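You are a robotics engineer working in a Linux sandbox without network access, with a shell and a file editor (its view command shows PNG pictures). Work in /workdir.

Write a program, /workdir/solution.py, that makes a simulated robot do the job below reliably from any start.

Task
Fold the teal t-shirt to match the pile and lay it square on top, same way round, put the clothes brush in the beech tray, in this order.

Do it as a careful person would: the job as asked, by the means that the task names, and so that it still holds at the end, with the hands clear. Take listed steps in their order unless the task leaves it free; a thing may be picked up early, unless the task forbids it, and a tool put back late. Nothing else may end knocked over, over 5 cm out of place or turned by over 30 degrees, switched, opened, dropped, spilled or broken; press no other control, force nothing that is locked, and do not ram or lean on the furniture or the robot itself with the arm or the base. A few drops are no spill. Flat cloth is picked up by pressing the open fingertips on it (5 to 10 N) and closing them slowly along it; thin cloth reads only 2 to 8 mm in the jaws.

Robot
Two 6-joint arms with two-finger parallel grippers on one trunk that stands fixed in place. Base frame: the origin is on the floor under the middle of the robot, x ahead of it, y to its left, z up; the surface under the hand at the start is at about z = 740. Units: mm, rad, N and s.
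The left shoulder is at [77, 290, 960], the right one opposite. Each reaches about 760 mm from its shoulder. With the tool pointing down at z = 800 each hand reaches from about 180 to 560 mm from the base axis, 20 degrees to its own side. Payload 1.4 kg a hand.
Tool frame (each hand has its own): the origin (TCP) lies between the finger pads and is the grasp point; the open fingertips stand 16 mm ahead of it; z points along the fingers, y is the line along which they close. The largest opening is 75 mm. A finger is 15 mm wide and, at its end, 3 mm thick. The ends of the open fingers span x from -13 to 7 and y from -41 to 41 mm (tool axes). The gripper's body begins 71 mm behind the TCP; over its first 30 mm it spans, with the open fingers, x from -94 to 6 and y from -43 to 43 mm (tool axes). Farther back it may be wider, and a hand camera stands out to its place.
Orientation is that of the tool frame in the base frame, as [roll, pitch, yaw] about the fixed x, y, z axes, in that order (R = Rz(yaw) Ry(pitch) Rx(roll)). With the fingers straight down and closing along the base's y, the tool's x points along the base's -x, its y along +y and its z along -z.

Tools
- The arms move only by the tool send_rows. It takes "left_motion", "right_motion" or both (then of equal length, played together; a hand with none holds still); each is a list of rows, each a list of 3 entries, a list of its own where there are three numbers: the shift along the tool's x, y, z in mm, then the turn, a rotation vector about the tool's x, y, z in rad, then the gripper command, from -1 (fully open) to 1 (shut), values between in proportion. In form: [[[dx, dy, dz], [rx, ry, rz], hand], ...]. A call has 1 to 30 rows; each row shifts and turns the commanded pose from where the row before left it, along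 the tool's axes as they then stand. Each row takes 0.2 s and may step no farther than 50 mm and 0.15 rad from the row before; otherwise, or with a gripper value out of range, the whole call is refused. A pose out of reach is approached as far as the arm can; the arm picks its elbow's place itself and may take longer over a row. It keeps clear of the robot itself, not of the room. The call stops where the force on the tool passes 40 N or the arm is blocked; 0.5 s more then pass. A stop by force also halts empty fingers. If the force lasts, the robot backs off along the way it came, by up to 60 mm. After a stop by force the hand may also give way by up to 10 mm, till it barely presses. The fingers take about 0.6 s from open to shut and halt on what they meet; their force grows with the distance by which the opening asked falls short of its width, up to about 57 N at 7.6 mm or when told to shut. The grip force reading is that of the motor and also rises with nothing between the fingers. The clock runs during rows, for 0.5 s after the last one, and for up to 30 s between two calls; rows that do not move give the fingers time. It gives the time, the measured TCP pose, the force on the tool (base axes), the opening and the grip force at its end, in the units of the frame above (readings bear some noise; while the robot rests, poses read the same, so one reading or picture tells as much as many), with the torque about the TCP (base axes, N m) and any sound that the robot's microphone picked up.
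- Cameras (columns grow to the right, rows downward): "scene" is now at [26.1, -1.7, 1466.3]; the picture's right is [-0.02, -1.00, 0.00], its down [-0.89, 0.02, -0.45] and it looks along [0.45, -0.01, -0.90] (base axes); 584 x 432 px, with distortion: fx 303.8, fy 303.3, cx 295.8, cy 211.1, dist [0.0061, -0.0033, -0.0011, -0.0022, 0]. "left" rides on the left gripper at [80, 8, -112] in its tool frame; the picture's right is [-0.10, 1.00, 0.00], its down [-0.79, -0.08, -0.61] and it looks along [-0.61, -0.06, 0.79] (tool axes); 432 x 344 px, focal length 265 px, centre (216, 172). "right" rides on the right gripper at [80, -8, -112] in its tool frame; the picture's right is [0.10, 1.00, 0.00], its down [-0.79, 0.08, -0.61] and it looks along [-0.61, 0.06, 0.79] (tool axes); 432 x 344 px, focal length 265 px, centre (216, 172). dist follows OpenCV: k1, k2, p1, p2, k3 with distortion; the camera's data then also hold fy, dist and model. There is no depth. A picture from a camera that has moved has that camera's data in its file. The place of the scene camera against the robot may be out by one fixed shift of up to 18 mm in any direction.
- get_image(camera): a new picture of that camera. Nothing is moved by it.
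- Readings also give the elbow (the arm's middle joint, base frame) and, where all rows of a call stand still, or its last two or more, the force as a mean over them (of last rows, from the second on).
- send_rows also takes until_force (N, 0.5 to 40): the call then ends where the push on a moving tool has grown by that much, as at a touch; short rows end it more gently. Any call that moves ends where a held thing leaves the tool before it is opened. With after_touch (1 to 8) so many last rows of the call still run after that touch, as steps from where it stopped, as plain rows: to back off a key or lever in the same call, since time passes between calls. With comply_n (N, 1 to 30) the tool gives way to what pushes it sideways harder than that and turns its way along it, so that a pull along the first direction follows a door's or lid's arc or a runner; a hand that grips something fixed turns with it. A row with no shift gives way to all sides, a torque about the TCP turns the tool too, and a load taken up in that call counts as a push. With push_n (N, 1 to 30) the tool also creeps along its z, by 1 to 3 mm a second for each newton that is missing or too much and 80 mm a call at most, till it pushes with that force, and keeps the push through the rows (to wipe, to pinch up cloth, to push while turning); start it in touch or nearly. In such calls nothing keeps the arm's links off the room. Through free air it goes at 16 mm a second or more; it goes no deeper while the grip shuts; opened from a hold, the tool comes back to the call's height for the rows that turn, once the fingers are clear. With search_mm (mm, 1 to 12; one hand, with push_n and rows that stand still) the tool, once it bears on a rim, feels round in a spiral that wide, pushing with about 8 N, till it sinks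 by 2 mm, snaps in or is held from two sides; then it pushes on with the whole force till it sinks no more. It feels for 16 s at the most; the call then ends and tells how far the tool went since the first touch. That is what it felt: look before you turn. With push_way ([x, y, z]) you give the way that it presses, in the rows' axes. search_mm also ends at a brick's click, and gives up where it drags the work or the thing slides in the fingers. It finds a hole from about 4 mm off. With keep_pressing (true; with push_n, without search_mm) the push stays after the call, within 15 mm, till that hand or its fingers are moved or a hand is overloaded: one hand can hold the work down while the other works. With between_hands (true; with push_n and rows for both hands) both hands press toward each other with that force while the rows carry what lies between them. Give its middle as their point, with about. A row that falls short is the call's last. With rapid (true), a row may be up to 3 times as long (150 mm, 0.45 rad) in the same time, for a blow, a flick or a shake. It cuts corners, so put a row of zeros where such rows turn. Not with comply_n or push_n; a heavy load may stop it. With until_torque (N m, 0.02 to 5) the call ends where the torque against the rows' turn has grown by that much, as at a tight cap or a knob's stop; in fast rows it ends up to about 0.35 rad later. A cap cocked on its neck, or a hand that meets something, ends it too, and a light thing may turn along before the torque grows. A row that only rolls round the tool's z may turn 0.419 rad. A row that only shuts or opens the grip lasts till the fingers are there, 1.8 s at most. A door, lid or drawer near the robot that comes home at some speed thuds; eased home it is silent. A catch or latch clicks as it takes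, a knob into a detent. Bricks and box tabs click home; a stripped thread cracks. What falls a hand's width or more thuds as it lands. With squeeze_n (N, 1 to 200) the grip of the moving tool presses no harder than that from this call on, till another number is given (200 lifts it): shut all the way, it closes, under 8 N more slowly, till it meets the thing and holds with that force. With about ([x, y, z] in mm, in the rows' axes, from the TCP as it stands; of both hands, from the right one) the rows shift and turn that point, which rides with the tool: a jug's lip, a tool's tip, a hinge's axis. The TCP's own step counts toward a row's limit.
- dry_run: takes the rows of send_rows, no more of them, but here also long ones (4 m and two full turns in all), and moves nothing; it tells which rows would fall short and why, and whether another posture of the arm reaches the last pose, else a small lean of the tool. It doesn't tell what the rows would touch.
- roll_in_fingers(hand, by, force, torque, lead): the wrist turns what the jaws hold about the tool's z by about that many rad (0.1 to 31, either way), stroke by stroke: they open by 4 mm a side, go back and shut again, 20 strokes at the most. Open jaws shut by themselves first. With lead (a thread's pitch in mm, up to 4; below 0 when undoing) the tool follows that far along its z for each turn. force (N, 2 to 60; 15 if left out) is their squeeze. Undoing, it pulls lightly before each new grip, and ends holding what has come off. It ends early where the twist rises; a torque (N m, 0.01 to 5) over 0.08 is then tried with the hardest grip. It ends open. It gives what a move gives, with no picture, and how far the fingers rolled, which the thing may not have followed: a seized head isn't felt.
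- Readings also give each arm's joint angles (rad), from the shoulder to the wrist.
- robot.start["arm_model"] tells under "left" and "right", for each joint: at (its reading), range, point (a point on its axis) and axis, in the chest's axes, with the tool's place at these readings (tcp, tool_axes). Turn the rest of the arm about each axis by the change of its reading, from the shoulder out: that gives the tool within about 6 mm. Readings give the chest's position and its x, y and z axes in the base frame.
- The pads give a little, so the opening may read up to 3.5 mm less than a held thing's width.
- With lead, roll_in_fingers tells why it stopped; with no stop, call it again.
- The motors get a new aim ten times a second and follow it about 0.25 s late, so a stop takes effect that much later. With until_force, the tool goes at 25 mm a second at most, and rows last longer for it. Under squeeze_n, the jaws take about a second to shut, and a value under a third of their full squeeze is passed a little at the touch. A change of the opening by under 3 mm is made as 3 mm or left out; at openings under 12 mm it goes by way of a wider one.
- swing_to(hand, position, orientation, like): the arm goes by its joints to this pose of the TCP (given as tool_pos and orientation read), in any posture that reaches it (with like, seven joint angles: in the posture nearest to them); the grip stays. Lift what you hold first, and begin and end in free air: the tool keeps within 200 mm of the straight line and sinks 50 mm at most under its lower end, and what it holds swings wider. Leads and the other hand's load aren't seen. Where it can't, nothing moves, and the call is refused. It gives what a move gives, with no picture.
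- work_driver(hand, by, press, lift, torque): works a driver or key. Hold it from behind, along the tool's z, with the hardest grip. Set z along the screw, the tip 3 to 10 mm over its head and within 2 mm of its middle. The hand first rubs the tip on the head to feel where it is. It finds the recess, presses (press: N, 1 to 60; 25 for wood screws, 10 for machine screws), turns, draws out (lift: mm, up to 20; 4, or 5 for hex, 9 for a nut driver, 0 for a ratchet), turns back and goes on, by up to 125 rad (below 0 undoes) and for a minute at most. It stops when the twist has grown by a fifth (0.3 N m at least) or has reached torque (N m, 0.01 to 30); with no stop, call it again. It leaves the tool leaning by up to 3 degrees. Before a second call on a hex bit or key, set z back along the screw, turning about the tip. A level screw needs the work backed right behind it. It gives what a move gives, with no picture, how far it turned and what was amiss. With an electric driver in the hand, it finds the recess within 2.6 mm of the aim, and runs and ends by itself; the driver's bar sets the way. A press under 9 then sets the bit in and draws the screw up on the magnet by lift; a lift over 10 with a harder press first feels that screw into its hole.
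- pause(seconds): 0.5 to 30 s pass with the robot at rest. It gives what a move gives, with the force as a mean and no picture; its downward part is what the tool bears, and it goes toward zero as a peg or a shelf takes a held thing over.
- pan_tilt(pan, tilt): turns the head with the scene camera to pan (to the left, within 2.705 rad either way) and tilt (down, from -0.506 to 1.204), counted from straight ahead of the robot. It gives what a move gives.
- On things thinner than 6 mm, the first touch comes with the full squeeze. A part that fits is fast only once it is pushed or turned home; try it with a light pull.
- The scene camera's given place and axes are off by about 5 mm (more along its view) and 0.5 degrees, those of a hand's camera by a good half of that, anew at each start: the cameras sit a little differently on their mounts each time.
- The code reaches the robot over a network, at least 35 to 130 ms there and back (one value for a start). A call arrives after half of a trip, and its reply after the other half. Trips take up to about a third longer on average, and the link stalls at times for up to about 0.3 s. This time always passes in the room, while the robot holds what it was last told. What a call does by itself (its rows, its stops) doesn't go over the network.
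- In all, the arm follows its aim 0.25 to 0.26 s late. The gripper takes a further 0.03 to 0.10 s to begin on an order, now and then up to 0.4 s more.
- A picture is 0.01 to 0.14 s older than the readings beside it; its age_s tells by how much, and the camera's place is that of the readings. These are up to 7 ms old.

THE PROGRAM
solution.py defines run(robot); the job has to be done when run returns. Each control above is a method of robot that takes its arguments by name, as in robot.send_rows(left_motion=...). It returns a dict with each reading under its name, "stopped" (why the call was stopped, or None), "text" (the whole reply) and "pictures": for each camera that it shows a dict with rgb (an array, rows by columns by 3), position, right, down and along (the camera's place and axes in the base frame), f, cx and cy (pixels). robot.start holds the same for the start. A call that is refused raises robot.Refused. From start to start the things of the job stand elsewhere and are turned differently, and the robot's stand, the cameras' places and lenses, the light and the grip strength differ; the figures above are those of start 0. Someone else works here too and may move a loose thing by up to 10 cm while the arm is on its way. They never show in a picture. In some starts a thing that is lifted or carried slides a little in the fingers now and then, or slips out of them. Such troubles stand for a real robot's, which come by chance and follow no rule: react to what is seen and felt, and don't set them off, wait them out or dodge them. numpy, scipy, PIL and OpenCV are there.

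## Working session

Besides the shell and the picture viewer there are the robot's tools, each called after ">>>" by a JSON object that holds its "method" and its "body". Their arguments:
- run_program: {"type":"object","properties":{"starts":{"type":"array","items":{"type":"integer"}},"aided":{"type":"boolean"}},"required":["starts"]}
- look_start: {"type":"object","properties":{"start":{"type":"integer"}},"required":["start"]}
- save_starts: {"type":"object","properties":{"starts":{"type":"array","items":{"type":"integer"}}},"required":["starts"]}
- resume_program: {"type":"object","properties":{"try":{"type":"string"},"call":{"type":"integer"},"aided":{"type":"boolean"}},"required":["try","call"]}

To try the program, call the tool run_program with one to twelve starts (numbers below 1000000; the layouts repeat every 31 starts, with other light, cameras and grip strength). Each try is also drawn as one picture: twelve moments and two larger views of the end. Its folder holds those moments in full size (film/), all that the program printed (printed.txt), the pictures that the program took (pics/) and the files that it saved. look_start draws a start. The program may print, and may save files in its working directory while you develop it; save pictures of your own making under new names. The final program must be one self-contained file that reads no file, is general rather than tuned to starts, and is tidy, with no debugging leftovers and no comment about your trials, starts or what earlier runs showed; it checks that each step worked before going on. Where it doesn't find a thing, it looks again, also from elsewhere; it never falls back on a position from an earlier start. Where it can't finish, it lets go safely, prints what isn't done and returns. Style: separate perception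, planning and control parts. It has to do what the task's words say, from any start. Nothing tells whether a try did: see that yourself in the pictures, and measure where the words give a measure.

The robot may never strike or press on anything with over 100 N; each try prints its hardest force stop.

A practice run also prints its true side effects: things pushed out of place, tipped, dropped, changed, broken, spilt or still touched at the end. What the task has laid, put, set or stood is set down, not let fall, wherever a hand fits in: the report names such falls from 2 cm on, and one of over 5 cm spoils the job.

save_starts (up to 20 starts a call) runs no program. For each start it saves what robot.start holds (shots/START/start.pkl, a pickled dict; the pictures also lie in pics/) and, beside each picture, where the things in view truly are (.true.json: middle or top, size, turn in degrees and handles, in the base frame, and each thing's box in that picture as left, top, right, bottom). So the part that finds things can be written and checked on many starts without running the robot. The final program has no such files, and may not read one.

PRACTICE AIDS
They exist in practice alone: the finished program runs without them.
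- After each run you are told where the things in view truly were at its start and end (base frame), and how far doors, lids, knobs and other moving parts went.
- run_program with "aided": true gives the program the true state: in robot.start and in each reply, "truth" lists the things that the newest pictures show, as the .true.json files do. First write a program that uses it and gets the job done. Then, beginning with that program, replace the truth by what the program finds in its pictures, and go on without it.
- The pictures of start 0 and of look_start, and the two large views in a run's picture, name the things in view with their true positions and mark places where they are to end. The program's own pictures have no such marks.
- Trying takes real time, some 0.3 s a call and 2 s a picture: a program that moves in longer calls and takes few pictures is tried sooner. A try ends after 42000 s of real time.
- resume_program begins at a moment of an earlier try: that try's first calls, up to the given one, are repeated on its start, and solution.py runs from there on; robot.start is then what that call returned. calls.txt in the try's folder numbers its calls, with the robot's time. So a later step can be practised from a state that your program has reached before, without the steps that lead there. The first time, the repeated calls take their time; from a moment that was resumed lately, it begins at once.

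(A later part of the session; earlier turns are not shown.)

```bash
cd /workdir && cat src/a_head.py src/d_plan.py
```

```text
"""Folds the teal t-shirt, lays it on the pile, then puts the clothes brush in the tray.

Lengths are in mm and angles in degrees, in the robot's base frame, unless a name says otherwise.
"""
import math
from dataclasses import dataclass, field, replace
from functools import reduce

import cv2
import numpy as np
from scipy.interpolate import PchipInterpolator
from scipy.ndimage import gaussian_filter1d, map_coordinates
from scipy.optimize import least_squares
from scipy.spatial import ConvexHull
from scipy.spatial.transform import Rotation

HANDS = ("left", "right")
SIDE = {"left": 1.0, "right": -1.0}
UP = np.array([0.0, 0.0, 1.0])
FULL_OPENING = 75.0
TABLE_Z = 740.0
CLOTH_Z = TABLE_Z + 3
PLATE_CORNER = np.array([152.7, 401.0, 910.0])  # the plate that carries the arms: x, |y|, z
PLATE_REAR = -71.5
PILE_TOP = TABLE_Z + 38
TRAY_RIM, TRAY_FLOOR = 25.0, 5.0  # heights over the table


class Trouble(Exception):
    """A step has not worked."""


def norm(v):
    return float(np.linalg.norm(v))


def unit(v):
    return np.asarray(v, float) / max(norm(v), 1e-9)


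def way(angle):
    """The level unit vector of a heading."""
    return np.array([math.cos(math.radians(angle)), math.sin(math.radians(angle))])


def heading(v):
    return math.degrees(math.atan2(v[1], v[0]))


def wrap(angle, period=360.0):
    return (angle + period / 2) % period - period / 2


def at(xy, z):
    return np.array([xy[0], xy[1], z], float)


def turn(rotvec):
    return cv2.Rodrigues(np.asarray(rotvec, float))[0]


def rotvec_of(axes):
    return Rotation.from_matrix(axes).as_rotvec()


def tempered(misfits):
    """Misfits for a least-squares fit that pays little heed to the large ones."""
    return np.sign(misfits) * np.sqrt(np.log1p(misfits ** 2))


@dataclass
class Box:
    """A thing on the table. Its own axes run along its heading (on clothes, toward the collar) and to the left of it."""
    middle: np.ndarray
    heading: float
    size: tuple

    def at(self, middle, heading):
        return Box(np.array(middle, float), float(heading), self.size)

    def axes(self):
        return np.array([way(self.heading), way(self.heading + 90)])

    def point(self, ahead, left):
        return self.middle + np.array([ahead, left]) @ self.axes()

    def local(self, points):
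        return (points - self.middle) @ self.axes().T

    def corners(self, margin=0.0):
        a, b = np.array(self.size) / 2 + margin
        return np.array([self.point(a, b), self.point(-a, b), self.point(-a, -b), self.point(a, -b)])

    def distance(self, points):
        """How far points lie outside the box; below zero inside it."""
        out = np.abs(self.local(points)) - np.array(self.size) / 2
        return np.linalg.norm(np.maximum(out, 0), axis=-1) + np.minimum(out.max(-1), 0)


# ---------------------------------------------------------------------------------------------
# Planning: the job
#
# The shirt is pinched at the hem and the shoulder on its left fold line, hung up, and laid down with
# a sweep out and back that leaves both sides folded under: a strip. The pile is slid up to the strip's
# hem. The strip is lifted by its middle and drawn onto the pile, which folds its lower half under.
# Then the pile is slid back to its place.
# ---------------------------------------------------------------------------------------------

STRIP_SIZE = (460.0, 216.0)
STRIP_Z = TABLE_Z + 15  # height of its rounded edges
STRIP_HEADING = 77.0
STRIP_ENDS = {"left": (226.0, 96.0), "right": (-206.0, 92.0)}  # where the pinches end, in the strip's axes
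STRIP_SPARE = {"left": 10.0, "right": -20.0}  # a little narrower at the hem, which is to lie hidden
PINCH_OPENING = 38.0
HEM_GAP = 16.0  # between the strip and the pile
PILE_DRAG = 2.4  # N
PILE_GYRATION = 85.0  # the radius at which friction resists the pile's turning
BRUSH_GRIP = 12.0  # height of the fingertips over the foot of the brush
HANDOVER = Box(np.array([400.0, 0.0]), 0.0, BRUSH.size)


def level_axes(places, wishes, z=CLOTH_Z):
    """Tool axes near the wished ones with which each hand's two fingertips meet the table together."""
    hinge = next(iter(wishes.values()))[:, 1]
    return settle({h: at(places[h], z) for h in places}, wishes, hinge, level=True)[0]


def plan_strip(tray, clutter):
    """Where the strip is to lie: clear of other things, and with room for the pile at its hem."""
    def cost(strip):
        berth = pile_berth(strip)
        crowding = max(22 - strip.distance(clutter).min(initial=99), 0) + max(30 - tray.distance(berth.corners()).min(), 0)
        return norm(strip.point(-strip.size[0] / 2, 0) - (382, -47)) + 3 * crowding

    hems = [np.array([x, y]) for x in np.arange(352.0, 383, 5) for y in np.arange(-97.0, -46, 5)]
    return min((Box(hem + way(STRIP_HEADING) * STRIP_SIZE[0] / 2, STRIP_HEADING, STRIP_SIZE) for hem in hems), key=cost)


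def pile_berth(strip):
    """The pile in line with a strip, its collar end toward the strip's hem."""
    return Box(strip.point(-(strip.size[0] + PILE.size[0]) / 2 - HEM_GAP, 0), strip.heading, PILE.size)


def plan_brush_rest(strip, pile, clutter):
    """A free place left of the strip where the brush can wait."""
    def cost(rest):
        crowding = max(50 - rest.distance(clutter).min(initial=99), 0) + max(70 - strip.distance(rest.corners()).min(), 0)
        return norm(rest.middle - (290, 530)) + 6 * crowding

    nearest = max(pile.corners()[:, 0].min() + 5, 235)
    places = [np.array([x, y]) for x in nearest + np.arange(0, 200, 10) for y in np.arange(470.0, 620, 10)]
    return min((Box(place, 80.0, BRUSH.size) for place in places), key=cost)


def fold_line_pinch(shirt, hand, deeper=0.0):
    """Where and with which tool axes a hand pinches the left fold line: the right at the hem, the left at the shoulder."""
    corner, distance, inset = {"right": (142, 88, 18), "left": (70, -182, 9)}[hand]
    edge, inward = edge_point(shirt, corner, distance)
    place = {hand: edge + (inset + deeper) * way(inward)}
    return place, level_axes(place, {hand: tool_axes(0)})


def sight_stops(shirt, hand):
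    """Stops from which a hand's camera sees the shirt's edge in many postures; the last is over the hand's first pinch."""
    side, middle = SIDE[hand], shirt.mean(0)

    def toward(corner, inset, distance, yaw=0.0, lean=0.0):
        place = shirt[np.argmax(shirt @ way(corner * side))]
        place = at(place + inset * unit(middle - place), CLOTH_Z)
        reach = heading(place[:2] - arm_base(hand))
        axes = wish = tool_axes(reach + yaw, lean, reach)
        tip = place + distance * UP
        for _ in range(4):
            axes = settle({hand: tip}, {hand: wish})[0][hand]
            tip = np.maximum((tip + place - distance * axes[:, 2] + 0.28 * (distance - 160) * axes[:, 0]) / 2, (270, -np.inf, 0))
        return Stop({hand: tip}, {hand: axes}, PINCH_OPENING, pace=45)

    place, axes = fold_line_pinch(shirt, hand)
    return [toward(90, 70, 200, 75), toward(90, 40, 90), toward(90, 70, 200, -75), toward(140, 40, 120), toward(90, 230, 260),
            toward(-90, 60, 170, lean=20), Stop({hand: at(place[hand], 803)}, axes, pace=45)]


def wrap_course(held, strip):
    """The way of the hands from the two pinches on the fold line to the laid strip, in parts; then the way that lets go."""
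    along, across = way(strip.heading), way(strip.heading - 90)
    ends = {h: strip.point(*STRIP_ENDS[h]) for h in HANDS}
    first = (held["left"] + held["right"])[:2] / 2
    hang = (ends["left"] + ends["right"]) / 2 + 65 * across
    between = hang + (45, -85)

    def carried(middle, angle, span, z, left, right):
        return Stop({h: at(middle + SIDE[h] * way(angle) * span / 2, z) for h in HANDS}, {"left": left, "right": right})

    def swept(out, z, lean, spare=1.0, **more):
        tips = {h: at(ends[h] + (out + spare * STRIP_SPARE[h]) * across, z + spare * STRIP_SPARE[h]) for h in HANDS}
        axes = {h: tool_axes(strip.heading - 2 - 5 * SIDE[h], lean, strip.heading - 92) for h in HANDS}
        return Stop(tips, axes, free=at(along, 0), **more)

    lift = [Stop({"left": at(held["left"], 800)}, pace=20),
            carried(0.7 * first + 0.3 * between, 15, 360, 840, tool_axes(15, 15, 0), tool_axes(25, 30, 60)),
            carried(0.2 * first + 0.8 * between, 42, 405, 940, tool_axes(40, 20, 0), tool_axes(45, 20, 30)),
            carried((between + hang) / 2, 62, 428, 1060, tool_axes(58, 35, 0), tool_axes(72, 30, 0)),
            swept(72, 1140, 45, 0.5), swept(12, 1150, 45, 0.5, pace=15)]
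    out = [swept(37, 1110, 42, 0.7, pace=15), swept(187, 1011, 35, pace=22), swept(273, 925, 35, pace=22)]
    back = [swept(136, 855, 30, 0.5, pace=20), swept(25, 772, 20, 0, pace=20), swept(0, 752, 20, 0, pace=10)]
    let_go = [swept(-3, 758, 20, 0, opening=30, rows=3), swept(-15, 780, 10, 0, pace=10), swept(-5, 830, 0, 0)]
    return [lift, out, back], let_go


def middle_pinches(strip, outline, deeper=0.0):
    """Where and with which tool axes the hands pinch the two edges of the strip, on the line of its last fold."""
    station = strip.size[0] / 2 - 236
    right, left = strip_edges(outline, strip, station)
    places = {"left": strip.point(station, left - 15 - deeper), "right": strip.point(station, right + 15 + deeper)}
    return places, level_axes(places, {"left": tool_axes(strip.heading - 90, 10), "right": tool_axes(strip.heading - 75, 10)}, 745)


def flip_course(held, axes, strip, pile):
    """The way that draws the strip, held at its middle, in an arch onto the pile; then the way that lets go."""
    first, last = (held["left"] + held["right"])[:2] / 2, pile.point(-100, 0)
    span = norm((held["left"] - held["right"])[:2]) + 4
    top = PILE_TOP - TABLE_Z

    def stop(share, height, wider=0.0, pace=49.0, **more):
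        turned = share * wrap(pile.heading - strip.heading)
        left = way(strip.heading + 90 + turned)
        tips = {h: at(first + share * (last - first) + SIDE[h] * left * (span + wider) / 2, TABLE_Z + height) for h in HANDS}
        return Stop(tips, {h: turn(UP * math.radians(turned)) @ axes[h] for h in HANDS}, pace=pace, free=at(left, 0), **more)

    keys = np.array([(0.01, 25), (0.2, 100), (0.5, 140), (0.72, 152), (0.9, 118), (1.0, top + 22)])
    run = np.concatenate([[0], np.cumsum(np.linalg.norm(np.diff(keys, axis=0) * (norm(last - first), 1), axis=1))])
    arch = PchipInterpolator(run, keys)(np.linspace(0, run[-1], int(run[-1] / 20) + 2)[1:])
    let_go = [stop(1, top + 24, opening=32, rows=3, floor=PILE_TOP), stop(1.012, top + 55, 20, 10), stop(0.96, top + 95, 40, 30)]
    return [[stop(*keys[0], pace=10)], [stop(*point) for point in arch]], let_go


def arc(pile, distance, turned):
    """The pile after it has slid to its left by a distance (below zero: to its right) while turning evenly."""
    chord = distance * np.sinc(turned / 360)
    return pile.at(pile.middle + chord * way(pile.heading + 90 + turned / 2), pile.heading + turned)


def plan_arcs(pile, distance, miss):
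    """One or two arcs, each a distance and a turn, after which a function of the pile's place gives the least miss."""
    def misfit(guess):
        end = pile
        for turned in guess[1:]:
            end = arc(end, guess[0], turned)
        bends = np.abs(guess[1:]) / (abs(guess[0]) + 1)
        return np.concatenate([miss(end), bends / 0.35, np.maximum(bends - 0.42, 0) / 0.02])

    fits = [least_squares(misfit, [distance / count] + [0.0] * count) for count in (1, 2)]
    length, *turns = min(fits, key=lambda fit: fit.cost + 0.3 * len(fit.x)).x
    return [(length, turned) for turned in turns]


def can_straddle(pile, home):
    """Whether the right hand fits behind the pile's rear right corner, clear of the robot and of the wall."""
    return pile.corners()[2, 0] > 243 and pile.middle[1] > max(home.middle[1] + 25, -290)


def plan_fetch(pile, berth, tray):
    """The arcs that take the pile to where both hands reach it."""
    def miss(end):
        corners = end.corners()
        return [max(272 - corners[2, 0], 0) / 6, max(280 - end.middle[0], 0) / 15, max(25 - tray.distance(corners).min(), 0) / 4,
                (end.middle[1] - berth.middle[1] + 50) / 4, (end.heading - 38) / 8]

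    return plan_arcs(pile, max(berth.middle[1] - 50 - pile.middle[1], 30), miss)


def plan_return(pile, home):
    return plan_arcs(pile, pile.local(home.middle)[1], lambda end: [*(end.middle - home.middle) / (6, 3), wrap(end.heading - home.heading) / 3])


def in_groups(stops, size=5):
    count = math.ceil(len(stops) / size)
    return [stops[len(stops) * i // count:len(stops) * (i + 1) // count] for i in range(count)]


def push_course(pile, arcs, topped):
    """Groups of stops with which the open right hand pushes the pile by its side along arcs; then the way off it."""
    side = np.sign(arcs[0][0])
    lean, drag = (18, 1.3 * PILE_DRAG) if topped else (10, PILE_DRAG)
    first_lean = -14 if side > 0 else lean  # at the table's end the wrist keeps away from the wall
    start = pile.middle

    def stop(pile, ahead, gap, z=745.0, force=0.0, pace=30.0):
        push = pile.heading + 90 * side
        tilt = min(lean, first_lean + 16 * (gap < 20) + norm(pile.middle - start) / 5)
        tip = at(pile.point(ahead, -side * (pile.size[1] / 2 + 10 + gap)), z)
        return Stop({"right": tip}, {"right": tool_axes(wrap(push + 177), tilt, push)}, FULL_OPENING, pace,
                    floor=745, loads={"right": -force * at(way(push), 0)})

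    groups = []
    for distance, turned in arcs:
        ahead = float(np.clip(PILE_GYRATION ** 2 * math.radians(turned) / distance, -58, 58))
        if not groups:
            groups.append([stop(pile, ahead, 40, 860, pace=48), stop(pile, ahead, 40, 780), stop(pile, ahead, 40, 748, pace=8)])
        groups.append([stop(pile, ahead, 12, pace=14), stop(pile, ahead, 3, pace=10), stop(pile, ahead, 0, force=drag, pace=8)])
        steps = math.ceil(abs(distance) / 12)
        groups += in_groups([stop(arc(pile, t * distance, t * turned), ahead, 0, force=drag) for t in np.arange(1, steps + 1) / steps])
        pile = arc(pile, distance, turned)
        groups.append([stop(pile, ahead, 2, pace=10), stop(pile, ahead, 14, pace=12)])
    return groups, [stop(pile, ahead, 19, 760, pace=15), stop(pile, ahead, 40, 860, pace=40)]


def two_hand_course(stop, poses, gap, force):
    """Groups of stops with which both hands close in on the pile and take it through poses; then the way off it."""
    first, last = poses[0], poses[-1]
    groups = [[stop(first, gap, 105, pace=48), stop(first, gap, 34), stop(first, gap, 2, pace=8)],
              [stop(first, 3, pace=8), stop(first, 0, force=force / 2, pace=6)]]
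    groups += in_groups([stop(pose, 0, force=force) for pose in poses[1:]])
    return groups, [stop(last, 2, 1, pace=8), stop(last, 0.5 * gap, 16, pace=10), stop(last, gap, 45, pace=20), stop(last, gap, 115, pace=35)]


def shares(pile, goal):
    steps = math.ceil(math.hypot(norm(goal.middle - pile.middle), 2.4 * wrap(goal.heading - pile.heading)) / 12)
    return np.linspace(0, 1, steps + 2)


def berth_course(pile, berth):
    """The open fingers of the two hands straddle opposite corners of the pile and guide it to its berth."""
    half = np.array(pile.size) / 2
    opening = 56.0

    def pose(share):
        askew = (1 - share) * wrap(pile.heading - berth.heading)
        ahead, left = (1 - share) * berth.local(pile.middle)
        return berth.at(berth.point(min(ahead, half[0] - half @ np.abs(way(askew)) + 12 * (1 - share)), left), berth.heading + askew)

    def stop(pile, gap, height=0.0, force=0.0, pace=30.0):
        outward = at(way(pile.heading + 45), 0)
        axes = {"left": tool_axes(pile.heading - 135, 32), "right": tool_axes(pile.heading - 135, -10)}
        tips = {h: at(pile.point(*SIDE[h] * half), 746.5 + 1.5 * SIDE[h] + height) + SIDE[h] * outward * (gap + 7 - opening / 2) - 3 * axes[h][:, 0] for h in HANDS}
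        return Stop(tips, axes, opening, pace, floor=745, free=axes["left"][:, 1], loads={h: SIDE[h] * force * outward for h in HANDS})

    return two_hand_course(stop, [pile] + [pose(share) for share in shares(pile, berth)[1:]], 24, 4.0)


def twist_course(pile, goal, tray):
    """The shut fingers of the two hands push on opposite sides of the pile, near its ends, and turn it clockwise."""
    contact = np.array([80.0, pile.size[1] / 2])

    def pose(share):
        return pile.at(pile.middle + min(2.5 * share, 1) * (goal.middle - pile.middle), pile.heading + share * wrap(goal.heading - pile.heading))

    def stop(pile, gap, height=0.0, force=0.0, pace=30.0):
        outward = at(way(pile.heading + 90), 0)
        axes = {"left": tool_axes(-75, 25), "right": tool_axes(-65, 12, pile.heading + 90)}
        girth = {h: np.abs(outward @ axes[h]) @ [7.5, 3, 0] for h in HANDS}
        tips = {h: at(pile.point(*SIDE[h] * contact), 745.5 + SIDE[h] + height) + SIDE[h] * outward * (gap + girth[h]) - 3 * axes[h][:, 0] for h in HANDS}
        return Stop(tips, axes, 0, pace, floor=745, free=outward, loads={h: SIDE[h] * force * outward for h in HANDS})

    gap = float(np.clip(tray.distance(pile.point(*-contact)) - 22, 16, 24))
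    return two_hand_course(stop, [pose(share) for share in shares(pile, goal)], gap, 1.1 * PILE_DRAG)


def brush_axes(hand, brush, z, pitch=0.0):
    """The tool axes with which a hand holds the brush across its width, and how far they make it hang lower."""
    reach = heading(brush.middle - arm_base(hand))
    options = []
    for yaw in (brush.heading, brush.heading + 180):
        if abs(wrap(yaw - reach)) < 112:
            wish = tool_axes(yaw, pitch)
            hinge = at(way(reach - 90), 0)
            axes = settle({hand: at(brush.middle, z)}, {hand: wish}, hinge)[0][hand]
            options.append((norm(rotvec_of(axes @ wish.T)) + abs(wrap(yaw - reach)) / 1000, axes, axes @ wish.T))
    _, axes, tilt = min(options, key=lambda option: option[0])
    return axes, np.abs(brush.axes() @ tilt[2, :2]) @ brush.size / 2


def carry_course(hand, start, goal, z, pitch, clearance, pile):
    """The way that takes the held brush, low and round the pile, to above a goal where the fingertips are to end at height z."""
    axes, droop = brush_axes(hand, goal, z, pitch)
    height = z + droop + clearance
    course = [Stop({hand: at(start, min(height, start[2] + 14))}, pace=15)]
    line = np.linspace(start[:2], goal.middle, 20)
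    if pile.distance(line).min() < 90:
        corner = pile.point(pile.size[0] / 2 + 90, pile.size[1] / 2 + 100)
        course.append(Stop({hand: at(corner, height)}, {hand: tool_axes(heading(-axes[:2, 0]), pitch)}, pace=25))
    course.append(Stop({hand: at(goal.middle, height)}, {hand: axes}, pace=25))
    return course
```

```bash
cd /workdir && cat src/f_job.py
```

```text
# ---------------------------------------------------------------------------------------------
# Control: looking
# ---------------------------------------------------------------------------------------------

class Eyes:
    """Takes the pictures, and looks again, also from elsewhere, for what one of them does not show."""

    def __init__(self, robot, hands):
        self.robot, self.hands = robot, hands
        self.pan, self.fix, self.view = None, None, None

    def picture(self, camera):
        return self.robot.get_image(camera=camera)["pictures"][camera]

    def look(self, pan=0.0):
        """A new view of the whole table, with the hands out of the way."""
        pictures = []
        if pan != self.pan:
            self.robot.pan_tilt(pan=pan, tilt=1.2)
            pictures.append(self.picture("scene"))
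        self.hands.park()
        pictures.append(self.picture("scene"))
        if pan != self.pan:
            self.pan, self.fix = pan, aim_scene_camera(pictures)
        self.view = View(Camera(pictures[-1], self.fix))

    def find(self, name, finder, fresh=True):
        """What a finder makes of the table."""
        for pan in ([] if fresh else [None]) + [self.pan or 0.0, 0.3, -0.3]:
            if pan is not None:
                self.look(pan)
            found = finder(self.view)
            if found is not None:
                return found
        raise Trouble(f"the {name} is not to be seen")

    def sight(self, hand):
        return Sight(self.picture(hand), Arm(hand, *self.hands.reading(hand)), self.hands.opening(hand))

    def close_view(self, hand, place, laden=False):
        """The table round a place, as a hand's camera sees it."""
        return View(self.hands.calibration[hand].camera(self.sight(hand), laden), place - 190, place + 190)

    def calibrate(self, hand, shirt):
        """Shows a hand the shirt from many sides, to learn how far its readings are off."""
        self.hands.park()
        sights = []
        for stop in sight_stops(shirt, hand):
            self.hands.move(stop)
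            sights.append(self.sight(hand))
        self.hands.calibration[hand].learn(sights, [1] * (len(sights) - 1) + [2], shirt)


# ---------------------------------------------------------------------------------------------
# Control: the job, step by step
# ---------------------------------------------------------------------------------------------

LEAST_CLOTH = 1.0  # the opening under which the fingers are empty
BOTH_LAYERS = 2.4  # the opening from which they hold the shirt's front and back


class Job:
    def __init__(self, robot):
        self.hands = Hands(robot)
        self.eyes = Eyes(robot, self.hands)
        self.home = self.pile = self.tray = self.site = None
        self.to_do = ["fold the t-shirt and lay it on the pile", "put the clothes brush in the tray"]

    def survey(self):
        """Finds the things, chooses the site for the folding and clears it of the brush."""
        self.home = self.pile = self.eyes.find("pile", find_pile)
        self.tray = self.eyes.find("tray", find_tray, fresh=False)
        brush = self.eyes.find("brush", find_brush, fresh=False)
        clutter = find_clutter(self.eyes.view, brush)
        clutter = clutter[self.tray.distance(clutter) > 60]
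        self.site = plan_strip(self.tray, clutter)
        rest = plan_brush_rest(self.site, self.pile, clutter)
        shirt = self.see_shirt(fresh=False)
        for hand in ("right", "left"):
            self.eyes.calibrate(hand, shirt)
        for _ in range(5):
            if norm(brush.middle - rest.middle) < 30:
                return
            self.shift_brush("left", brush, rest)
            brush = self.eyes.find("brush", find_brush)
        raise Trouble("the brush could not be moved out of the way")

    def see_shirt(self, fresh=True):
        return self.eyes.find("t-shirt", lambda view: find_shirt(view, self.pile), fresh)

    def see_strip(self, fresh=True):
        """The outline of the shirt with its sides folded under, and the box along it."""
        outline = self.see_shirt(fresh)
        outline = self.eyes.view.lifted(outline, STRIP_Z)
        return outline, measure_strip(outline, self.site.heading)

    def see_pile(self, guess, shape=PILE, strip=None, fresh=True):
        self.pile = self.eyes.find("pile", lambda view: follow_pile(view, guess, shape, strip), fresh)

    def push_pile(self, arcs, shape=PILE, strip=None):
        self.hands.skim(*push_course(self.pile, arcs, topped=shape is TOPPED_PILE))
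        self.see_pile(reduce(lambda pile, step: arc(pile, *step), arcs, self.pile), shape, strip)

    def take_cloth(self, pinches, opening, thickness=LEAST_CLOTH, **more):
        """Pinches the cloth, again farther in and harder where a hand holds less than a thickness. Gives the tool axes."""
        wanting = None
        for attempt in range(5):
            places, axes = pinches(3.0 * attempt)
            self.hands.pinch({h: places[h] for h in wanting or places}, axes, opening + 4 * attempt, press=6.5 + 0.9 * attempt, **more)
            wanting = [h for h in places if self.hands.opening(h) < (thickness if attempt < 3 else LEAST_CLOTH)]
            if not wanting:
                return axes
            self.hands.let_go(wanting, opening, 30)
        raise Trouble("the cloth could not be pinched")

    def carry_cloth(self, parts, let_go):
        for stops in parts:
            if min(self.hands.opening(h) for h in HANDS) < LEAST_CLOTH / 2:
                raise Trouble("the cloth slipped from the fingers")
            self.hands.move(*stops)
        self.hands.move(*let_go)

    def fold_sides(self):
        """Makes the shirt into a strip on the site."""
        hands = self.hands
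        shirt = self.see_shirt(fresh=False)
        self.take_cloth(lambda deeper: fold_line_pinch(shirt, "right", deeper), PINCH_OPENING, BOTH_LAYERS)
        hem = hands.aim["right"][0][:2]
        hands.move(Stop({"right": at(hem + (18, -4), 775)}, pace=15),
                   Stop({"right": at(hem + (43, -24), 790)}, {"right": tool_axes(15, 35, 80)}))
        self.take_cloth(lambda deeper: fold_line_pinch(shirt, "left", deeper), PINCH_OPENING)
        self.carry_cloth(*wrap_course({h: hands.aim[h][0] for h in HANDS}, self.site))

    def fetch_pile(self):
        """Slides the pile up to the strip's hem."""
        _, strip = self.see_strip()
        if abs(strip.size[0] - STRIP_SIZE[0]) > 70 or abs(strip.size[1] - STRIP_SIZE[1]) > 70:
            raise Trouble("the t-shirt's sides are not folded under")
        berth = pile_berth(strip)
        self.see_pile(self.pile, fresh=False)
        self.home = self.pile
        for _ in range(5):
            if not can_straddle(self.pile, self.home):
                self.push_pile(plan_fetch(self.pile, berth, self.tray), strip=strip)
                continue
            self.hands.skim(*berth_course(self.pile, berth))
            self.see_pile(berth, strip=strip)
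            ahead, left = berth.local(self.pile.middle)
            if abs(ahead) < 15 and abs(left) < 10 and abs(wrap(self.pile.heading - berth.heading)) < 5:
                return
        raise Trouble("the pile could not be brought up to the t-shirt")

    def fold_onto_pile(self):
        shirt, strip = self.see_strip(fresh=False)
        axes = self.take_cloth(lambda deeper: middle_pinches(strip, shirt, deeper), 42, top=TABLE_Z + 4, clear=26)
        self.carry_cloth(*flip_course({h: self.hands.tip(h) for h in HANDS}, axes, strip, self.pile))
        self.eyes.look()

    def return_pile(self):
        """Turns the pile back and pushes it to where it stood."""
        turned_back = self.home.at((max(self.home.middle[0], 305), self.pile.middle[1] - 10), self.home.heading + 3)
        self.hands.skim(*twist_course(self.pile, turned_back, self.tray))
        self.see_pile(turned_back, TOPPED_PILE)
        for _ in range(3):
            self.push_pile(plan_return(self.pile, self.home), TOPPED_PILE)
            if abs(self.pile.local(self.home.middle)[1]) < 22:
                break
        if norm(self.pile.middle - self.home.middle) > 45:
            print("The pile stands a little off its first place.")

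    def grasp_brush(self, hand, brush):
        """Takes the brush after a close look. Tells whether the hand holds it."""
        hands, z = self.hands, TABLE_Z + BRUSH_GRIP
        for _ in range(3):
            axes = {hand: brush_axes(hand, brush, z)[0]}
            hands.move(Stop({hand: at(brush.middle, z) - 70 * axes[hand][:, 2]}, axes, FULL_OPENING, pace=45))
            seen = find_brush(self.eyes.close_view(hand, brush.middle))
            if seen is None:
                return False
            moved = norm(seen.middle - brush.middle) > 18 or abs(wrap(seen.heading - brush.heading, 180)) > 15
            brush = seen
            if not moved:
                tips, axes = {hand: at(brush.middle, z)}, {hand: brush_axes(hand, brush, z)[0]}
                tips[hand][2] += 30 * abs(axes[hand][2, 1])
                hands.move(Stop(tips, axes, pace=12), Stop(tips, axes, 0, rows=2), Stop(tips, axes, rows=3))
                if self.holds_brush(hand):
                    return True
                hands.let_go([hand], FULL_OPENING)
        return False

    def holds_brush(self, hand):
        return 24 < self.hands.opening(hand) < 55

    def shift_brush(self, hand, brush, goal, into_tray=False):
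        """One try at taking the brush and setting it down at a goal. If the tray is gone from there, the brush is put back."""
        hands = self.hands
        if not self.grasp_brush(hand, brush):
            return
        start, axes = hands.pose(hand)
        pitch = -math.degrees(math.asin(axes[2, 0]))
        z, clearance = (start[2] + TRAY_FLOOR, TRAY_RIM + 10) if into_tray else (start[2], 15)

        def carry(goal):
            for stop in carry_course(hand, hands.tip(hand), goal, z, pitch, clearance, self.pile):
                if self.holds_brush(hand):
                    hands.move(stop)

        carry(goal)
        if into_tray and self.holds_brush(hand):
            tray = follow_tray(self.eyes.close_view(hand, goal.middle, laden=True), self.tray)
            if tray is None:
                goal, z = brush.at(start[:2], heading(axes[:2, 0])), start[2]
                carry(goal)
            else:
                goal = goal.at(tray.middle, tray.heading)
        if self.holds_brush(hand):
            axes, droop = brush_axes(hand, goal, z, pitch)
            hands.move(Stop({hand: at(goal.middle, z + droop + clearance - 5)}, {hand: axes}, pace=10),
                       Stop({hand: at(goal.middle, z + droop)}, {hand: axes}, pace=7))
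        hands.let_go([hand], BRUSH.size[1] + 14, 70)

    def put_brush_in_tray(self):
        """The left hand brings the brush within the reach of the right one, which lays it in the tray."""
        for attempt in range(9):
            brush = self.eyes.find("brush", find_brush, fresh=attempt > 0)
            self.tray = self.eyes.find("tray", find_tray, fresh=False)
            if self.tray.distance(brush.corners(-8)).max() < 0:
                return
            if brush.middle[1] > 120:
                self.shift_brush("left", brush, HANDOVER)
            else:
                self.shift_brush("right", brush, brush.at(self.tray.middle, self.tray.heading), into_tray=True)
        raise Trouble("the brush does not lie in the tray")

    def work(self):
        self.survey()
        self.fold_sides()
        self.fetch_pile()
        self.fold_onto_pile()
        self.return_pile()
        self.to_do.pop(0)
        self.put_brush_in_tray()
        self.to_do.pop(0)


def run(robot):
    job = Job(robot)
    try:
        job.work()
    except (Trouble, robot.Refused) as trouble:
        print(f"Stopped: {trouble}. Not done: {'; '.join(job.to_do)}.")
```

```bash
cd /workdir && cat src/b_see.py
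```

```text
# ---------------------------------------------------------------------------------------------
# Perception
# ---------------------------------------------------------------------------------------------

OUTLINE_SHORTFALL = 1.5  # by which the cloth's outline in a scene picture lies inside its edge


class Camera:
    """The place, axes and lens with which a picture was taken."""

    def __init__(self, picture, fix=np.zeros(6)):
        self.rgb = np.array(picture["rgb"], np.float32)
        self.eye = np.array(picture["position"], float) + fix[:3]
        self.axes = turn(fix[3:]) @ np.array([picture["right"], picture["down"], picture["along"]], float).T
        self.focal = np.array([picture["f"], picture.get("fy", picture["f"])])
        self.centre = np.array([picture["cx"], picture["cy"]])
        self.dist = picture.get("dist", [0.0] * 5)

    def pixels(self, points):
        local = (points - self.eye) @ self.axes
        x, y = (np.clip(local[..., i] / np.maximum(local[..., 2], 1.0), -2, 2) for i in (0, 1))
        k1, k2, p1, p2, k3 = self.dist
        r = x * x + y * y
        swell = 1 + r * (k1 + r * (k2 + r * k3))
        bent = [x * swell + 2 * p1 * x * y + p2 * (r + 2 * x * x), y * swell + 2 * p2 * x * y + p1 * (r + 2 * y * y)]
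        return np.stack(bent, -1) * self.focal + self.centre

    def colours(self, points):
        """The colours seen toward a two-dimensional array of points; NaN outside the picture."""
        return cv2.remap(self.rgb, self.pixels(points).astype(np.float32), None, cv2.INTER_LINEAR, borderValue=(math.nan,) * 3)

    def rays(self, pixels):
        """Directions toward pixels, for a lens without distortion."""
        return np.column_stack([(pixels - self.centre) / self.focal, np.ones(len(pixels))]) @ self.axes.T


def plate_edge(picture):
    """Rays from the scene camera to the rim of the robot's dark plate, each with the rim's true place and outward direction."""
    camera = Camera(picture)
    front, side, top = PLATE_CORNER
    rim = [(x, y, s, 0) for y in np.arange(40 - side, side - 39, 12) for x, s in ((front, 1), (PLATE_REAR, -1))]
    rim += [(x, s * side, 0, s) for x in np.arange(PLATE_REAR + 12, front - 11, 4) for s in (-1, 1)]
    points, outward = np.array([at(r[:2], top) for r in rim]), np.array([at(r[2:], 0) for r in rim])
    steps = np.arange(-40, 40.1, 0.25)
    grey = camera.colours(points[:, None] + steps[:, None] * outward[:, None]).mean(2)
    blur = lambda width, order: np.nan_to_num(gaussian_filter1d(grey, width, order=order, mode="nearest"))
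    rise, rows = blur(4, 1), np.arange(len(grey))
    peak = (rise / (blur(12, 0) + 10)).argmax(1)
    peak = np.where(np.abs(np.arange(len(steps)) - peak[:, None]) < 10, rise, 0).argmax(1)
    deep, inner, outer = (np.nan_to_num(grey[rows, np.clip(peak + d, 0, len(steps) - 1)]) for d in (-40, -14, 14))
    good = (outer > 1.2 * inner + 4) & (inner < 1.8 * np.nanmedian(grey[:, :40]))
    good &= (np.abs(inner - deep) < 0.25 * (outer - inner)) & (np.abs(steps[peak]) < 35)
    return (points + steps[peak, None] * outward - camera.eye)[good], points[good], outward[good]


def aim_scene_camera(pictures):
    """The shift and turn of the scene camera that bring the robot's plate to where its pictures show it."""
    rays, points, outward = (np.vstack(part) for part in zip(*map(plate_edge, pictures)))
    doubt = np.array([9.0, 9.0, 6.0, 0.005, 0.005, 0.005])

    def misfit(fix, slack):
        eye, turned = np.array(pictures[0]["position"]) + fix[:3], rays @ turn(fix[3:]).T
        gaps = ((eye + turned * (PLATE_CORNER[2] - eye[2]) / turned[:, 2:] - points) * outward).sum(1) / slack
        return np.concatenate([0.7 * tempered(gaps), fix / doubt])

    fix = np.zeros(6)
    for slack in (12.0, 5.0, 2.0, 1.0):
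        fix = least_squares(misfit, fix, x_scale=doubt, args=(slack,)).x
    return fix


class View:
    """A picture redrawn as a part of the table seen from straight above, with masks of what lies there."""

    def __init__(self, camera, low=(120.0, -720.0), high=(900.0, 760.0), step=1.5):
        self.eye, self.low, self.step = camera.eye, np.array(low, float), step
        y, x = np.mgrid[low[1]:high[1]:step, low[0]:high[0]:step]
        self.grid = np.stack([x, y], -1)
        rgb = camera.colours(np.stack([x, y, np.full_like(x, CLOTH_Z)], -1))
        self.seen = np.isfinite(rgb[..., 0])
        if self.eye[0] < PLATE_CORNER[0] and self.eye[2] > PLATE_CORNER[2] + 100:
            over = self.lifted(self.grid, PLATE_CORNER[2])
            self.seen &= (over[..., 0] > PLATE_CORNER[0] + 2) | (np.abs(over[..., 1]) > PLATE_CORNER[1] + 2)
        rgb = cv2.GaussianBlur(np.nan_to_num(rgb, nan=100.0), (0, 0), 1.0) + 6
        greyish = self.seen & (rgb.min(2) > 0.75 * rgb.max(2)) & (rgb.max(2) < 235)
        if greyish.any():
            cast = np.median(rgb[greyish], axis=0)
            rgb = rgb * cast.mean() / cast
        red, green, blue = np.moveaxis(rgb, -1, 0)
        self.brightness = rgb.mean(2)
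        self.vivid = 1 - rgb.min(2) / rgb.max(2)
        self.redness = (red - green) / np.maximum(red - blue, 1)
        self.teal = self.seen & (green > 1.45 * red) & (blue > 0.76 * green) & (blue < 1.3 * green)
        self.warm = self.seen & (red > 1.3 * blue) & (red > green) & (green > blue)

    def lifted(self, points, z):
        """Where things that seem to lie at these places of the table are, if they are at height z."""
        return self.eye[:2] + (points - self.eye[:2]) * (self.eye[2] - z) / (self.eye[2] - CLOTH_Z)

    def dropped(self, points, z):
        """Where on the table points at height z seem to lie."""
        return self.eye[:2] + (points - self.eye[:2]) * (self.eye[2] - CLOTH_Z) / (self.eye[2] - z)

    def sample(self, layer, points):
        cells = np.round((np.asarray(points) - self.low) / self.step).astype(int)
        return layer[np.clip(cells[..., 1], 0, layer.shape[0] - 1), np.clip(cells[..., 0], 0, layer.shape[1] - 1)]

    def outlines(self, mask, least_area, neck=6.0):
        """The outlines of a mask's patches, largest first, with links narrower than neck cut."""
        size = 2 * round(neck / self.step / 2) + 1
        mask = cv2.morphologyEx(mask.astype(np.uint8), cv2.MORPH_CLOSE, np.ones((3, 3), np.uint8))
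        cv2.drawContours(mask, cv2.findContours(mask, cv2.RETR_EXTERNAL, cv2.CHAIN_APPROX_NONE)[0], -1, 1, cv2.FILLED)
        mask = cv2.morphologyEx(mask, cv2.MORPH_OPEN, cv2.getStructuringElement(cv2.MORPH_ELLIPSE, (size, size)))
        found = [self.low + self.step * c[:, 0] for c in cv2.findContours(mask, cv2.RETR_EXTERNAL, cv2.CHAIN_APPROX_NONE)[0]]
        return sorted((o for o in found if area(o) > least_area), key=area, reverse=True)

    def true_edge(self, outline):
        """The part of an outline that is not merely the edge of what the camera sees."""
        inner = cv2.erode(self.seen.astype(np.uint8), np.ones((7, 7), np.uint8), borderValue=0)
        return outline[self.sample(inner, outline) > 0]


def area(outline):
    return cv2.contourArea(outline.astype(np.float32))


def bounding_box(outline):
    """The smallest box round an outline, headed along its longer side."""
    middle, (a, b), angle = cv2.minAreaRect(outline.astype(np.float32))
    return Box(np.array(middle), wrap(angle + 90 * (b > a), 180), (max(a, b), min(a, b)))


def beyond(points, corners):
    """How far each point lies outside the convex hull of the corners; below zero inside it."""
    planes = ConvexHull(corners).equations
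    return (points @ planes[:, :2].T + planes[:, 2]).max(-1)


@dataclass
class Shape:
    """A rigid thing's size, and the corners and heights that make its silhouette."""
    size: tuple
    heights: tuple
    corners: tuple = None

    def silhouette(self, view, middle, heading):
        box = Box(middle, heading, self.size)
        corners = np.array([box.point(*c) for c in self.corners]) if self.corners else box.corners()
        return np.vstack([view.dropped(corners, TABLE_Z + z) for z in self.heights])

    def fit(self, view, outline, guess):
        """Moves the silhouette from a guess onto an outline. Also gives the share of it that the outline bears out."""
        points = view.true_edge(outline)[::2]
        pose = np.array([*guess.middle, guess.heading])

        def gaps(pose, points):
            return beyond(points, self.silhouette(view, pose[:2], pose[2]))

        for slack in (15.0, 6.0, 3.0):
            near = points[np.abs(gaps(pose, points)) < 4 * slack]
            if len(near) > 12:
                pose = least_squares(lambda p: np.append(gaps(p, near), (p[:2] - guess.middle) / 4), pose, loss="cauchy", f_scale=slack).x
        borne = (np.abs(gaps(pose, points)) < 9).sum() * 2.2 * view.step
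        return Box(pose[:2], pose[2], self.size), borne / ConvexHull(self.silhouette(view, pose[:2], pose[2])).area

    def best_fit(self, view, outlines, turns=(0,), least_share=0.5):
        """The thing's place on the outline that suits it best, or None."""
        fits = []
        for outline in outlines:
            box = bounding_box(view.lifted(outline, TABLE_Z + np.mean(self.heights)))
            if 0.6 < box.size[0] / self.size[0] < 1.45 and box.size[1] < self.size[1] + 80:
                fits += [self.fit(view, outline, box.at(box.middle, box.heading + t)) for t in turns]
        box, share = max(fits, key=lambda fit: fit[1], default=(None, 0))
        return box if share > least_share else None


PILE = Shape((234.0, 204.0), (20, 30), ((118, 103), (-113, 95), (-116, -105), (108, -110)))
TOPPED_PILE = Shape((240.0, 212.0), (20, 48))
TRAY = Shape((191.0, 102.0), (11, 29))
BRUSH = Shape((118.0, 43.0), (22, 39))


def find_tray(view):
    outlines = [o for o in view.outlines(view.warm, 9000) if area(o) < 32000]
    return TRAY.best_fit(view, outlines)


def follow_tray(view, guess):
    """The tray near a guess, of which the view may show only parts, or None."""
    outlines = view.outlines(view.warm & (guess.distance(view.grid) < 60), 150)
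    if not outlines:
        return None
    tray = TRAY.fit(view, np.vstack(outlines), guess)[0]
    gaps = beyond(view.grid, TRAY.silhouette(view, tray.middle, tray.heading))
    expected, found = view.seen & (gaps < 0), view.warm & (gaps < 60)
    return tray if (expected & found).sum() > 0.7 * (expected | found).sum() and norm(tray.middle - guess.middle) < 35 else None


def find_brush(view):
    return BRUSH.best_fit(view, view.outlines(view.warm & (view.redness > 0.565) & (view.redness < 0.8), 1500, 14))


def print_place(view, outline):
    """The middle of the pale print within a garment's outline, or None."""
    inside = cv2.fillPoly(np.zeros(view.seen.shape, np.uint8), [((outline - view.low) / view.step).astype(np.int32)], 1)
    patches = view.outlines((inside > 0) & view.seen & ~view.teal, 800, 12)
    return patches[0].mean(0) if patches else None


def find_pile(view):
    """The pile of folded shirts, headed away from the print on its top."""
    for outline in view.outlines(view.teal, 25000, 20)[::-1]:
        box = bounding_box(view.lifted(outline, PILE_TOP))
        if box.size[0] < 300:
            mark = print_place(view, outline)
            collar = 0.0 if mark is None else heading(box.middle - view.lifted(mark, PILE_TOP))
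            return follow_pile(view, box.at(box.middle, collar + wrap(box.heading - collar, 90)))
    return None


def follow_pile(view, guess, shape=PILE, strip=None):
    """The pile near a guess, apart from the strip if one lies there, or None."""
    outlines = view.outlines(view.teal & (strip is None or strip.distance(view.grid) > 6), 15000, 8)
    if not outlines:
        return None
    outline = max(outlines, key=lambda o: cv2.pointPolygonTest(o.astype(np.float32), guess.middle.tolist(), True))
    box, share = max((shape.fit(view, outline, guess.at(guess.middle, guess.heading + t)) for t in (0, -15, 15)), key=lambda fit: fit[1])
    return replace(box, size=PILE.size) if share > 0.35 else None


def find_shirt(view, pile):
    """The outline of the loose shirt, counterclockwise, or None."""
    off_pile = beyond(view.grid, PILE.silhouette(view, pile.middle, pile.heading)) > 8
    outlines = view.outlines(view.teal & off_pile, 30000, 8)
    if not outlines:
        return None
    return outlines[0] if cv2.contourArea(outlines[0].astype(np.float32), True) > 0 else outlines[0][::-1]


def edge_point(outline, corner_heading, distance):
    """A point of an outline and the inward heading there, a distance on (counterclockwise) from its outermost corner."""
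    path = np.roll(outline, -int(np.argmax(outline @ way(corner_heading))), axis=0)[::int(np.sign(distance))]
    reach = np.maximum.accumulate(np.linalg.norm(path - path[0], axis=1))
    before, point, after = (path[np.abs(reach - abs(distance) - d) < 8].mean(0) for d in (-45, 0, 10))
    return point, heading(after - before) + 90 * np.sign(distance)


def strip_edges(outline, strip, ahead):
    """How far to the left of a strip's axis its right and its left edge lie at a station."""
    local = strip.local(outline)
    across = local[np.abs(local[:, 0] - ahead) < 15, 1]
    middle = (across.min() + across.max()) / 2
    return np.median(across[across <= middle]), np.median(across[across >= middle])


def measure_strip(outline, about):
    """The box along the middle line of the shirt with its sides folded under, headed roughly as given."""
    box = bounding_box(outline)
    box = box.at(box.middle, about + wrap(box.heading - about, 180))
    stations = np.linspace(-0.42, 0.36, 12) * box.size[0]
    edges = np.array([strip_edges(outline, box, s) for s in stations])
    slope, offset = np.polyfit(stations, edges.mean(1), 1)
    box = box.at(box.point(0, offset), box.heading + math.degrees(math.atan(slope)))
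    ahead = box.local(outline)[:, 0]
    hem, collar = np.percentile(ahead, (4, 99))
    return Box(box.point((hem + collar) / 2, 0), box.heading, (collar - hem, float(np.diff(edges).max())))


def find_clutter(view, brush):
    """Points of the table on which something other than the clothes and the brush lies."""
    usual = cv2.medianBlur(np.clip(view.brightness, 0, 255).astype(np.uint8), 61)
    odd = view.seen & ((view.vivid > 0.35) | (view.brightness < 0.75 * usual))
    known = cv2.dilate(view.teal.astype(np.uint8), np.ones((25, 25), np.uint8)) > 0
    known |= beyond(view.grid, np.vstack([BRUSH.silhouette(view, brush.middle, brush.heading), brush.corners()])) < 20
    return np.vstack([np.empty((0, 2)), *view.outlines(odd & ~known, 150, 9)])


def gap_field(outline, margin=300):
    """A function that tells how far points lie outside an outline; below zero inside it."""
    low = outline.min(0) - margin
    inside = cv2.fillPoly(np.zeros((np.ptp(outline, axis=0)[::-1] + 2 * margin).astype(int), np.uint8), [np.round(outline - low).astype(np.int32)], 1)
    gaps = cv2.GaussianBlur(cv2.distanceTransform(1 - inside, cv2.DIST_L2, 0) - cv2.distanceTransform(inside, cv2.DIST_L2, 0), (0, 0), 1.5)
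    return lambda points: map_coordinates(gaps, (points - low).T[::-1], float, order=1, mode="nearest")


class Sight:
    """A hand camera's picture, with the arm's posture as it was read. Places are in tool axes, from the fingertips."""

    def __init__(self, picture, arm, opening):
        self.picture, self.arm, self.camera = picture, arm, Camera(picture)
        self.eye = (self.camera.eye - arm.tip) @ arm.axes
        self.finger_ends = np.array([[8.0, s * (opening / 2 + 1.5), 0.0] for s in (-1, 1)])

    def pixels(self, places):
        return np.round(self.camera.pixels(self.arm.tip + places @ self.arm.axes.T)).astype(np.int32)

    def rays(self, pixels):
        return self.camera.rays(pixels) @ self.arm.axes

    def hidden(self, laden=False):
        """The part of the picture that the hand fills, and with laden the brush in it."""
        mask = np.zeros(self.camera.rgb.shape[:2], np.uint8)
        mask[int(0.68 * len(mask)):] = 1
        for end, side in zip(self.pixels(self.finger_ends), (-1, 1)):
            cv2.fillPoly(mask, [(end + np.array([(-14, -16), (16, -16), (125, 110), (-24, 110)]) * (side, 1)).astype(np.int32)], 1)
        if laden:
            cv2.fillPoly(mask, [self.pixels(np.array([(85, 28, -24), (85, -28, -24), (-85, -28, -24), (-85, 28, -24)]))], 1)
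        return mask > 0

    def cloth_edge(self):
        """Rays to where teal ends."""
        red, green, _ = np.moveaxis(cv2.GaussianBlur(self.camera.rgb, (0, 0), 1.3) + 25, -1, 0)
        edge = cv2.Canny(np.clip(400 * (green - red) / green + 30, 0, 255).astype(np.uint8), 60, 110, L2gradient=True)
        return self.rays(np.argwhere((edge > 0) & ~self.hidden())[::4, ::-1])


def finger_rays(sights):
    """Rays to the ends of the two fingers, which stay in place through sights taken at one opening."""
    green = cv2.GaussianBlur(np.median([sight.camera.rgb[..., 1] for sight in sights], axis=0), (0, 0), 0.8)
    ends = []
    for column, row in sights[0].pixels(sights[0].finger_ends) - 14:
        patch = green[row:row + 36, column:column + 29]
        _, parts = cv2.connectedComponents((patch < (np.percentile(patch, 10) + np.median(patch[:6])) / 2).astype(np.uint8))
        finger = np.argwhere(parts == np.bincount(parts[-8:].ravel(), minlength=2)[1:].argmax() + 1)
        ends.append(finger[:8].mean(0)[::-1] + (column, row - 1) if len(finger) else (column + 14, row + 14))
    return sights[0].rays(np.array(ends))


def strike(eye, rays, z):
    """Where rays from an eye meet the level z."""
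    return (eye + rays * (z - eye[2]) / rays[:, 2:])[:, :2]


class Calibration:
    """How far a hand and its camera truly lie from where they are read."""

    MOUNT_DOUBT = np.array([2.0, 2.0, 3.0, 0.0035, 0.0035, 0.0035])

    def __init__(self, hand):
        self.hand = hand
        upright = [Arm(hand, at(arm_base(hand) + reach * way(0), TABLE_Z), tool_axes()) for reach in (240, 340, 440)]
        self.upright_shifts = np.array([arm.flaws()[:, :3] for arm in upright])  # here the readings are nearly true
        self.mount, self.sizes = np.zeros(6), np.zeros(len(upright[0].flaws()))

    def learn(self, sights, weights, outline):
        """Finds the sizes of the arm's flaws with which the sights show the shirt on its known outline."""
        gap, fingers = gap_field(outline), finger_rays(sights)
        edges = [(sight, sight.arm.flaws(), sight.cloth_edge(), weight) for sight, weight in zip(sights, weights)]

        def misfit(guess, slack):
            mount, sizes = guess[:6] * self.MOUNT_DOUBT, guess[6:]
            aim = turn(mount[3:]).T
            ends = strike(sights[0].eye + mount[:3], fingers @ aim, 0) - sights[0].finger_ends[:, :2]
            parts = [guess, 4 * tempered(ends.ravel() / 2), ((sizes @ self.upright_shifts - (0, 0, 0.8)) / (7, 7, 1)).ravel()]
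            for sight, flaws, rays, weight in edges:
                tip, axes = sight.arm.changed(sizes @ flaws)
                gaps = gap(strike(tip + axes @ (sight.eye + mount[:3]), rays @ aim @ axes.T, CLOTH_Z + 1)) - OUTLINE_SHORTFALL
                parts.append(6 * weight / math.sqrt(len(rays) + 30) * tempered(gaps / slack))
            return np.concatenate(parts)

        guess = np.zeros(6 + len(self.sizes))
        for slack in (24.0, 10.0, 5.0):
            guess = least_squares(misfit, guess, args=(slack,), ftol=1e-5, max_nfev=40).x
        self.mount, self.sizes = guess[:6] * self.MOUNT_DOUBT, guess[6:]

    def true_pose(self, tip, axes):
        arm = Arm(self.hand, tip, axes)
        return arm.changed(self.sizes @ arm.flaws())

    def read_pose(self, tip, axes):
        """What is read when the hand truly has this pose."""
        wanted = Arm(self.hand, tip, axes)
        for _ in range(2):
            tip, axes = wanted.changed(-self.sizes @ Arm(self.hand, tip, axes).flaws())
        return tip, axes

    def camera(self, sight, laden):
        """The camera of a sight as it truly stood, blind where the hand is in its way."""
        tip, axes = self.true_pose(sight.arm.tip, sight.arm.axes)
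        shift = tip + axes @ (sight.eye + self.mount[:3]) - sight.camera.eye
        camera = Camera(sight.picture, np.concatenate([shift, rotvec_of(axes @ turn(self.mount[3:]) @ sight.arm.axes.T)]))
        camera.rgb[sight.hidden(laden)] = math.nan
        return camera
```

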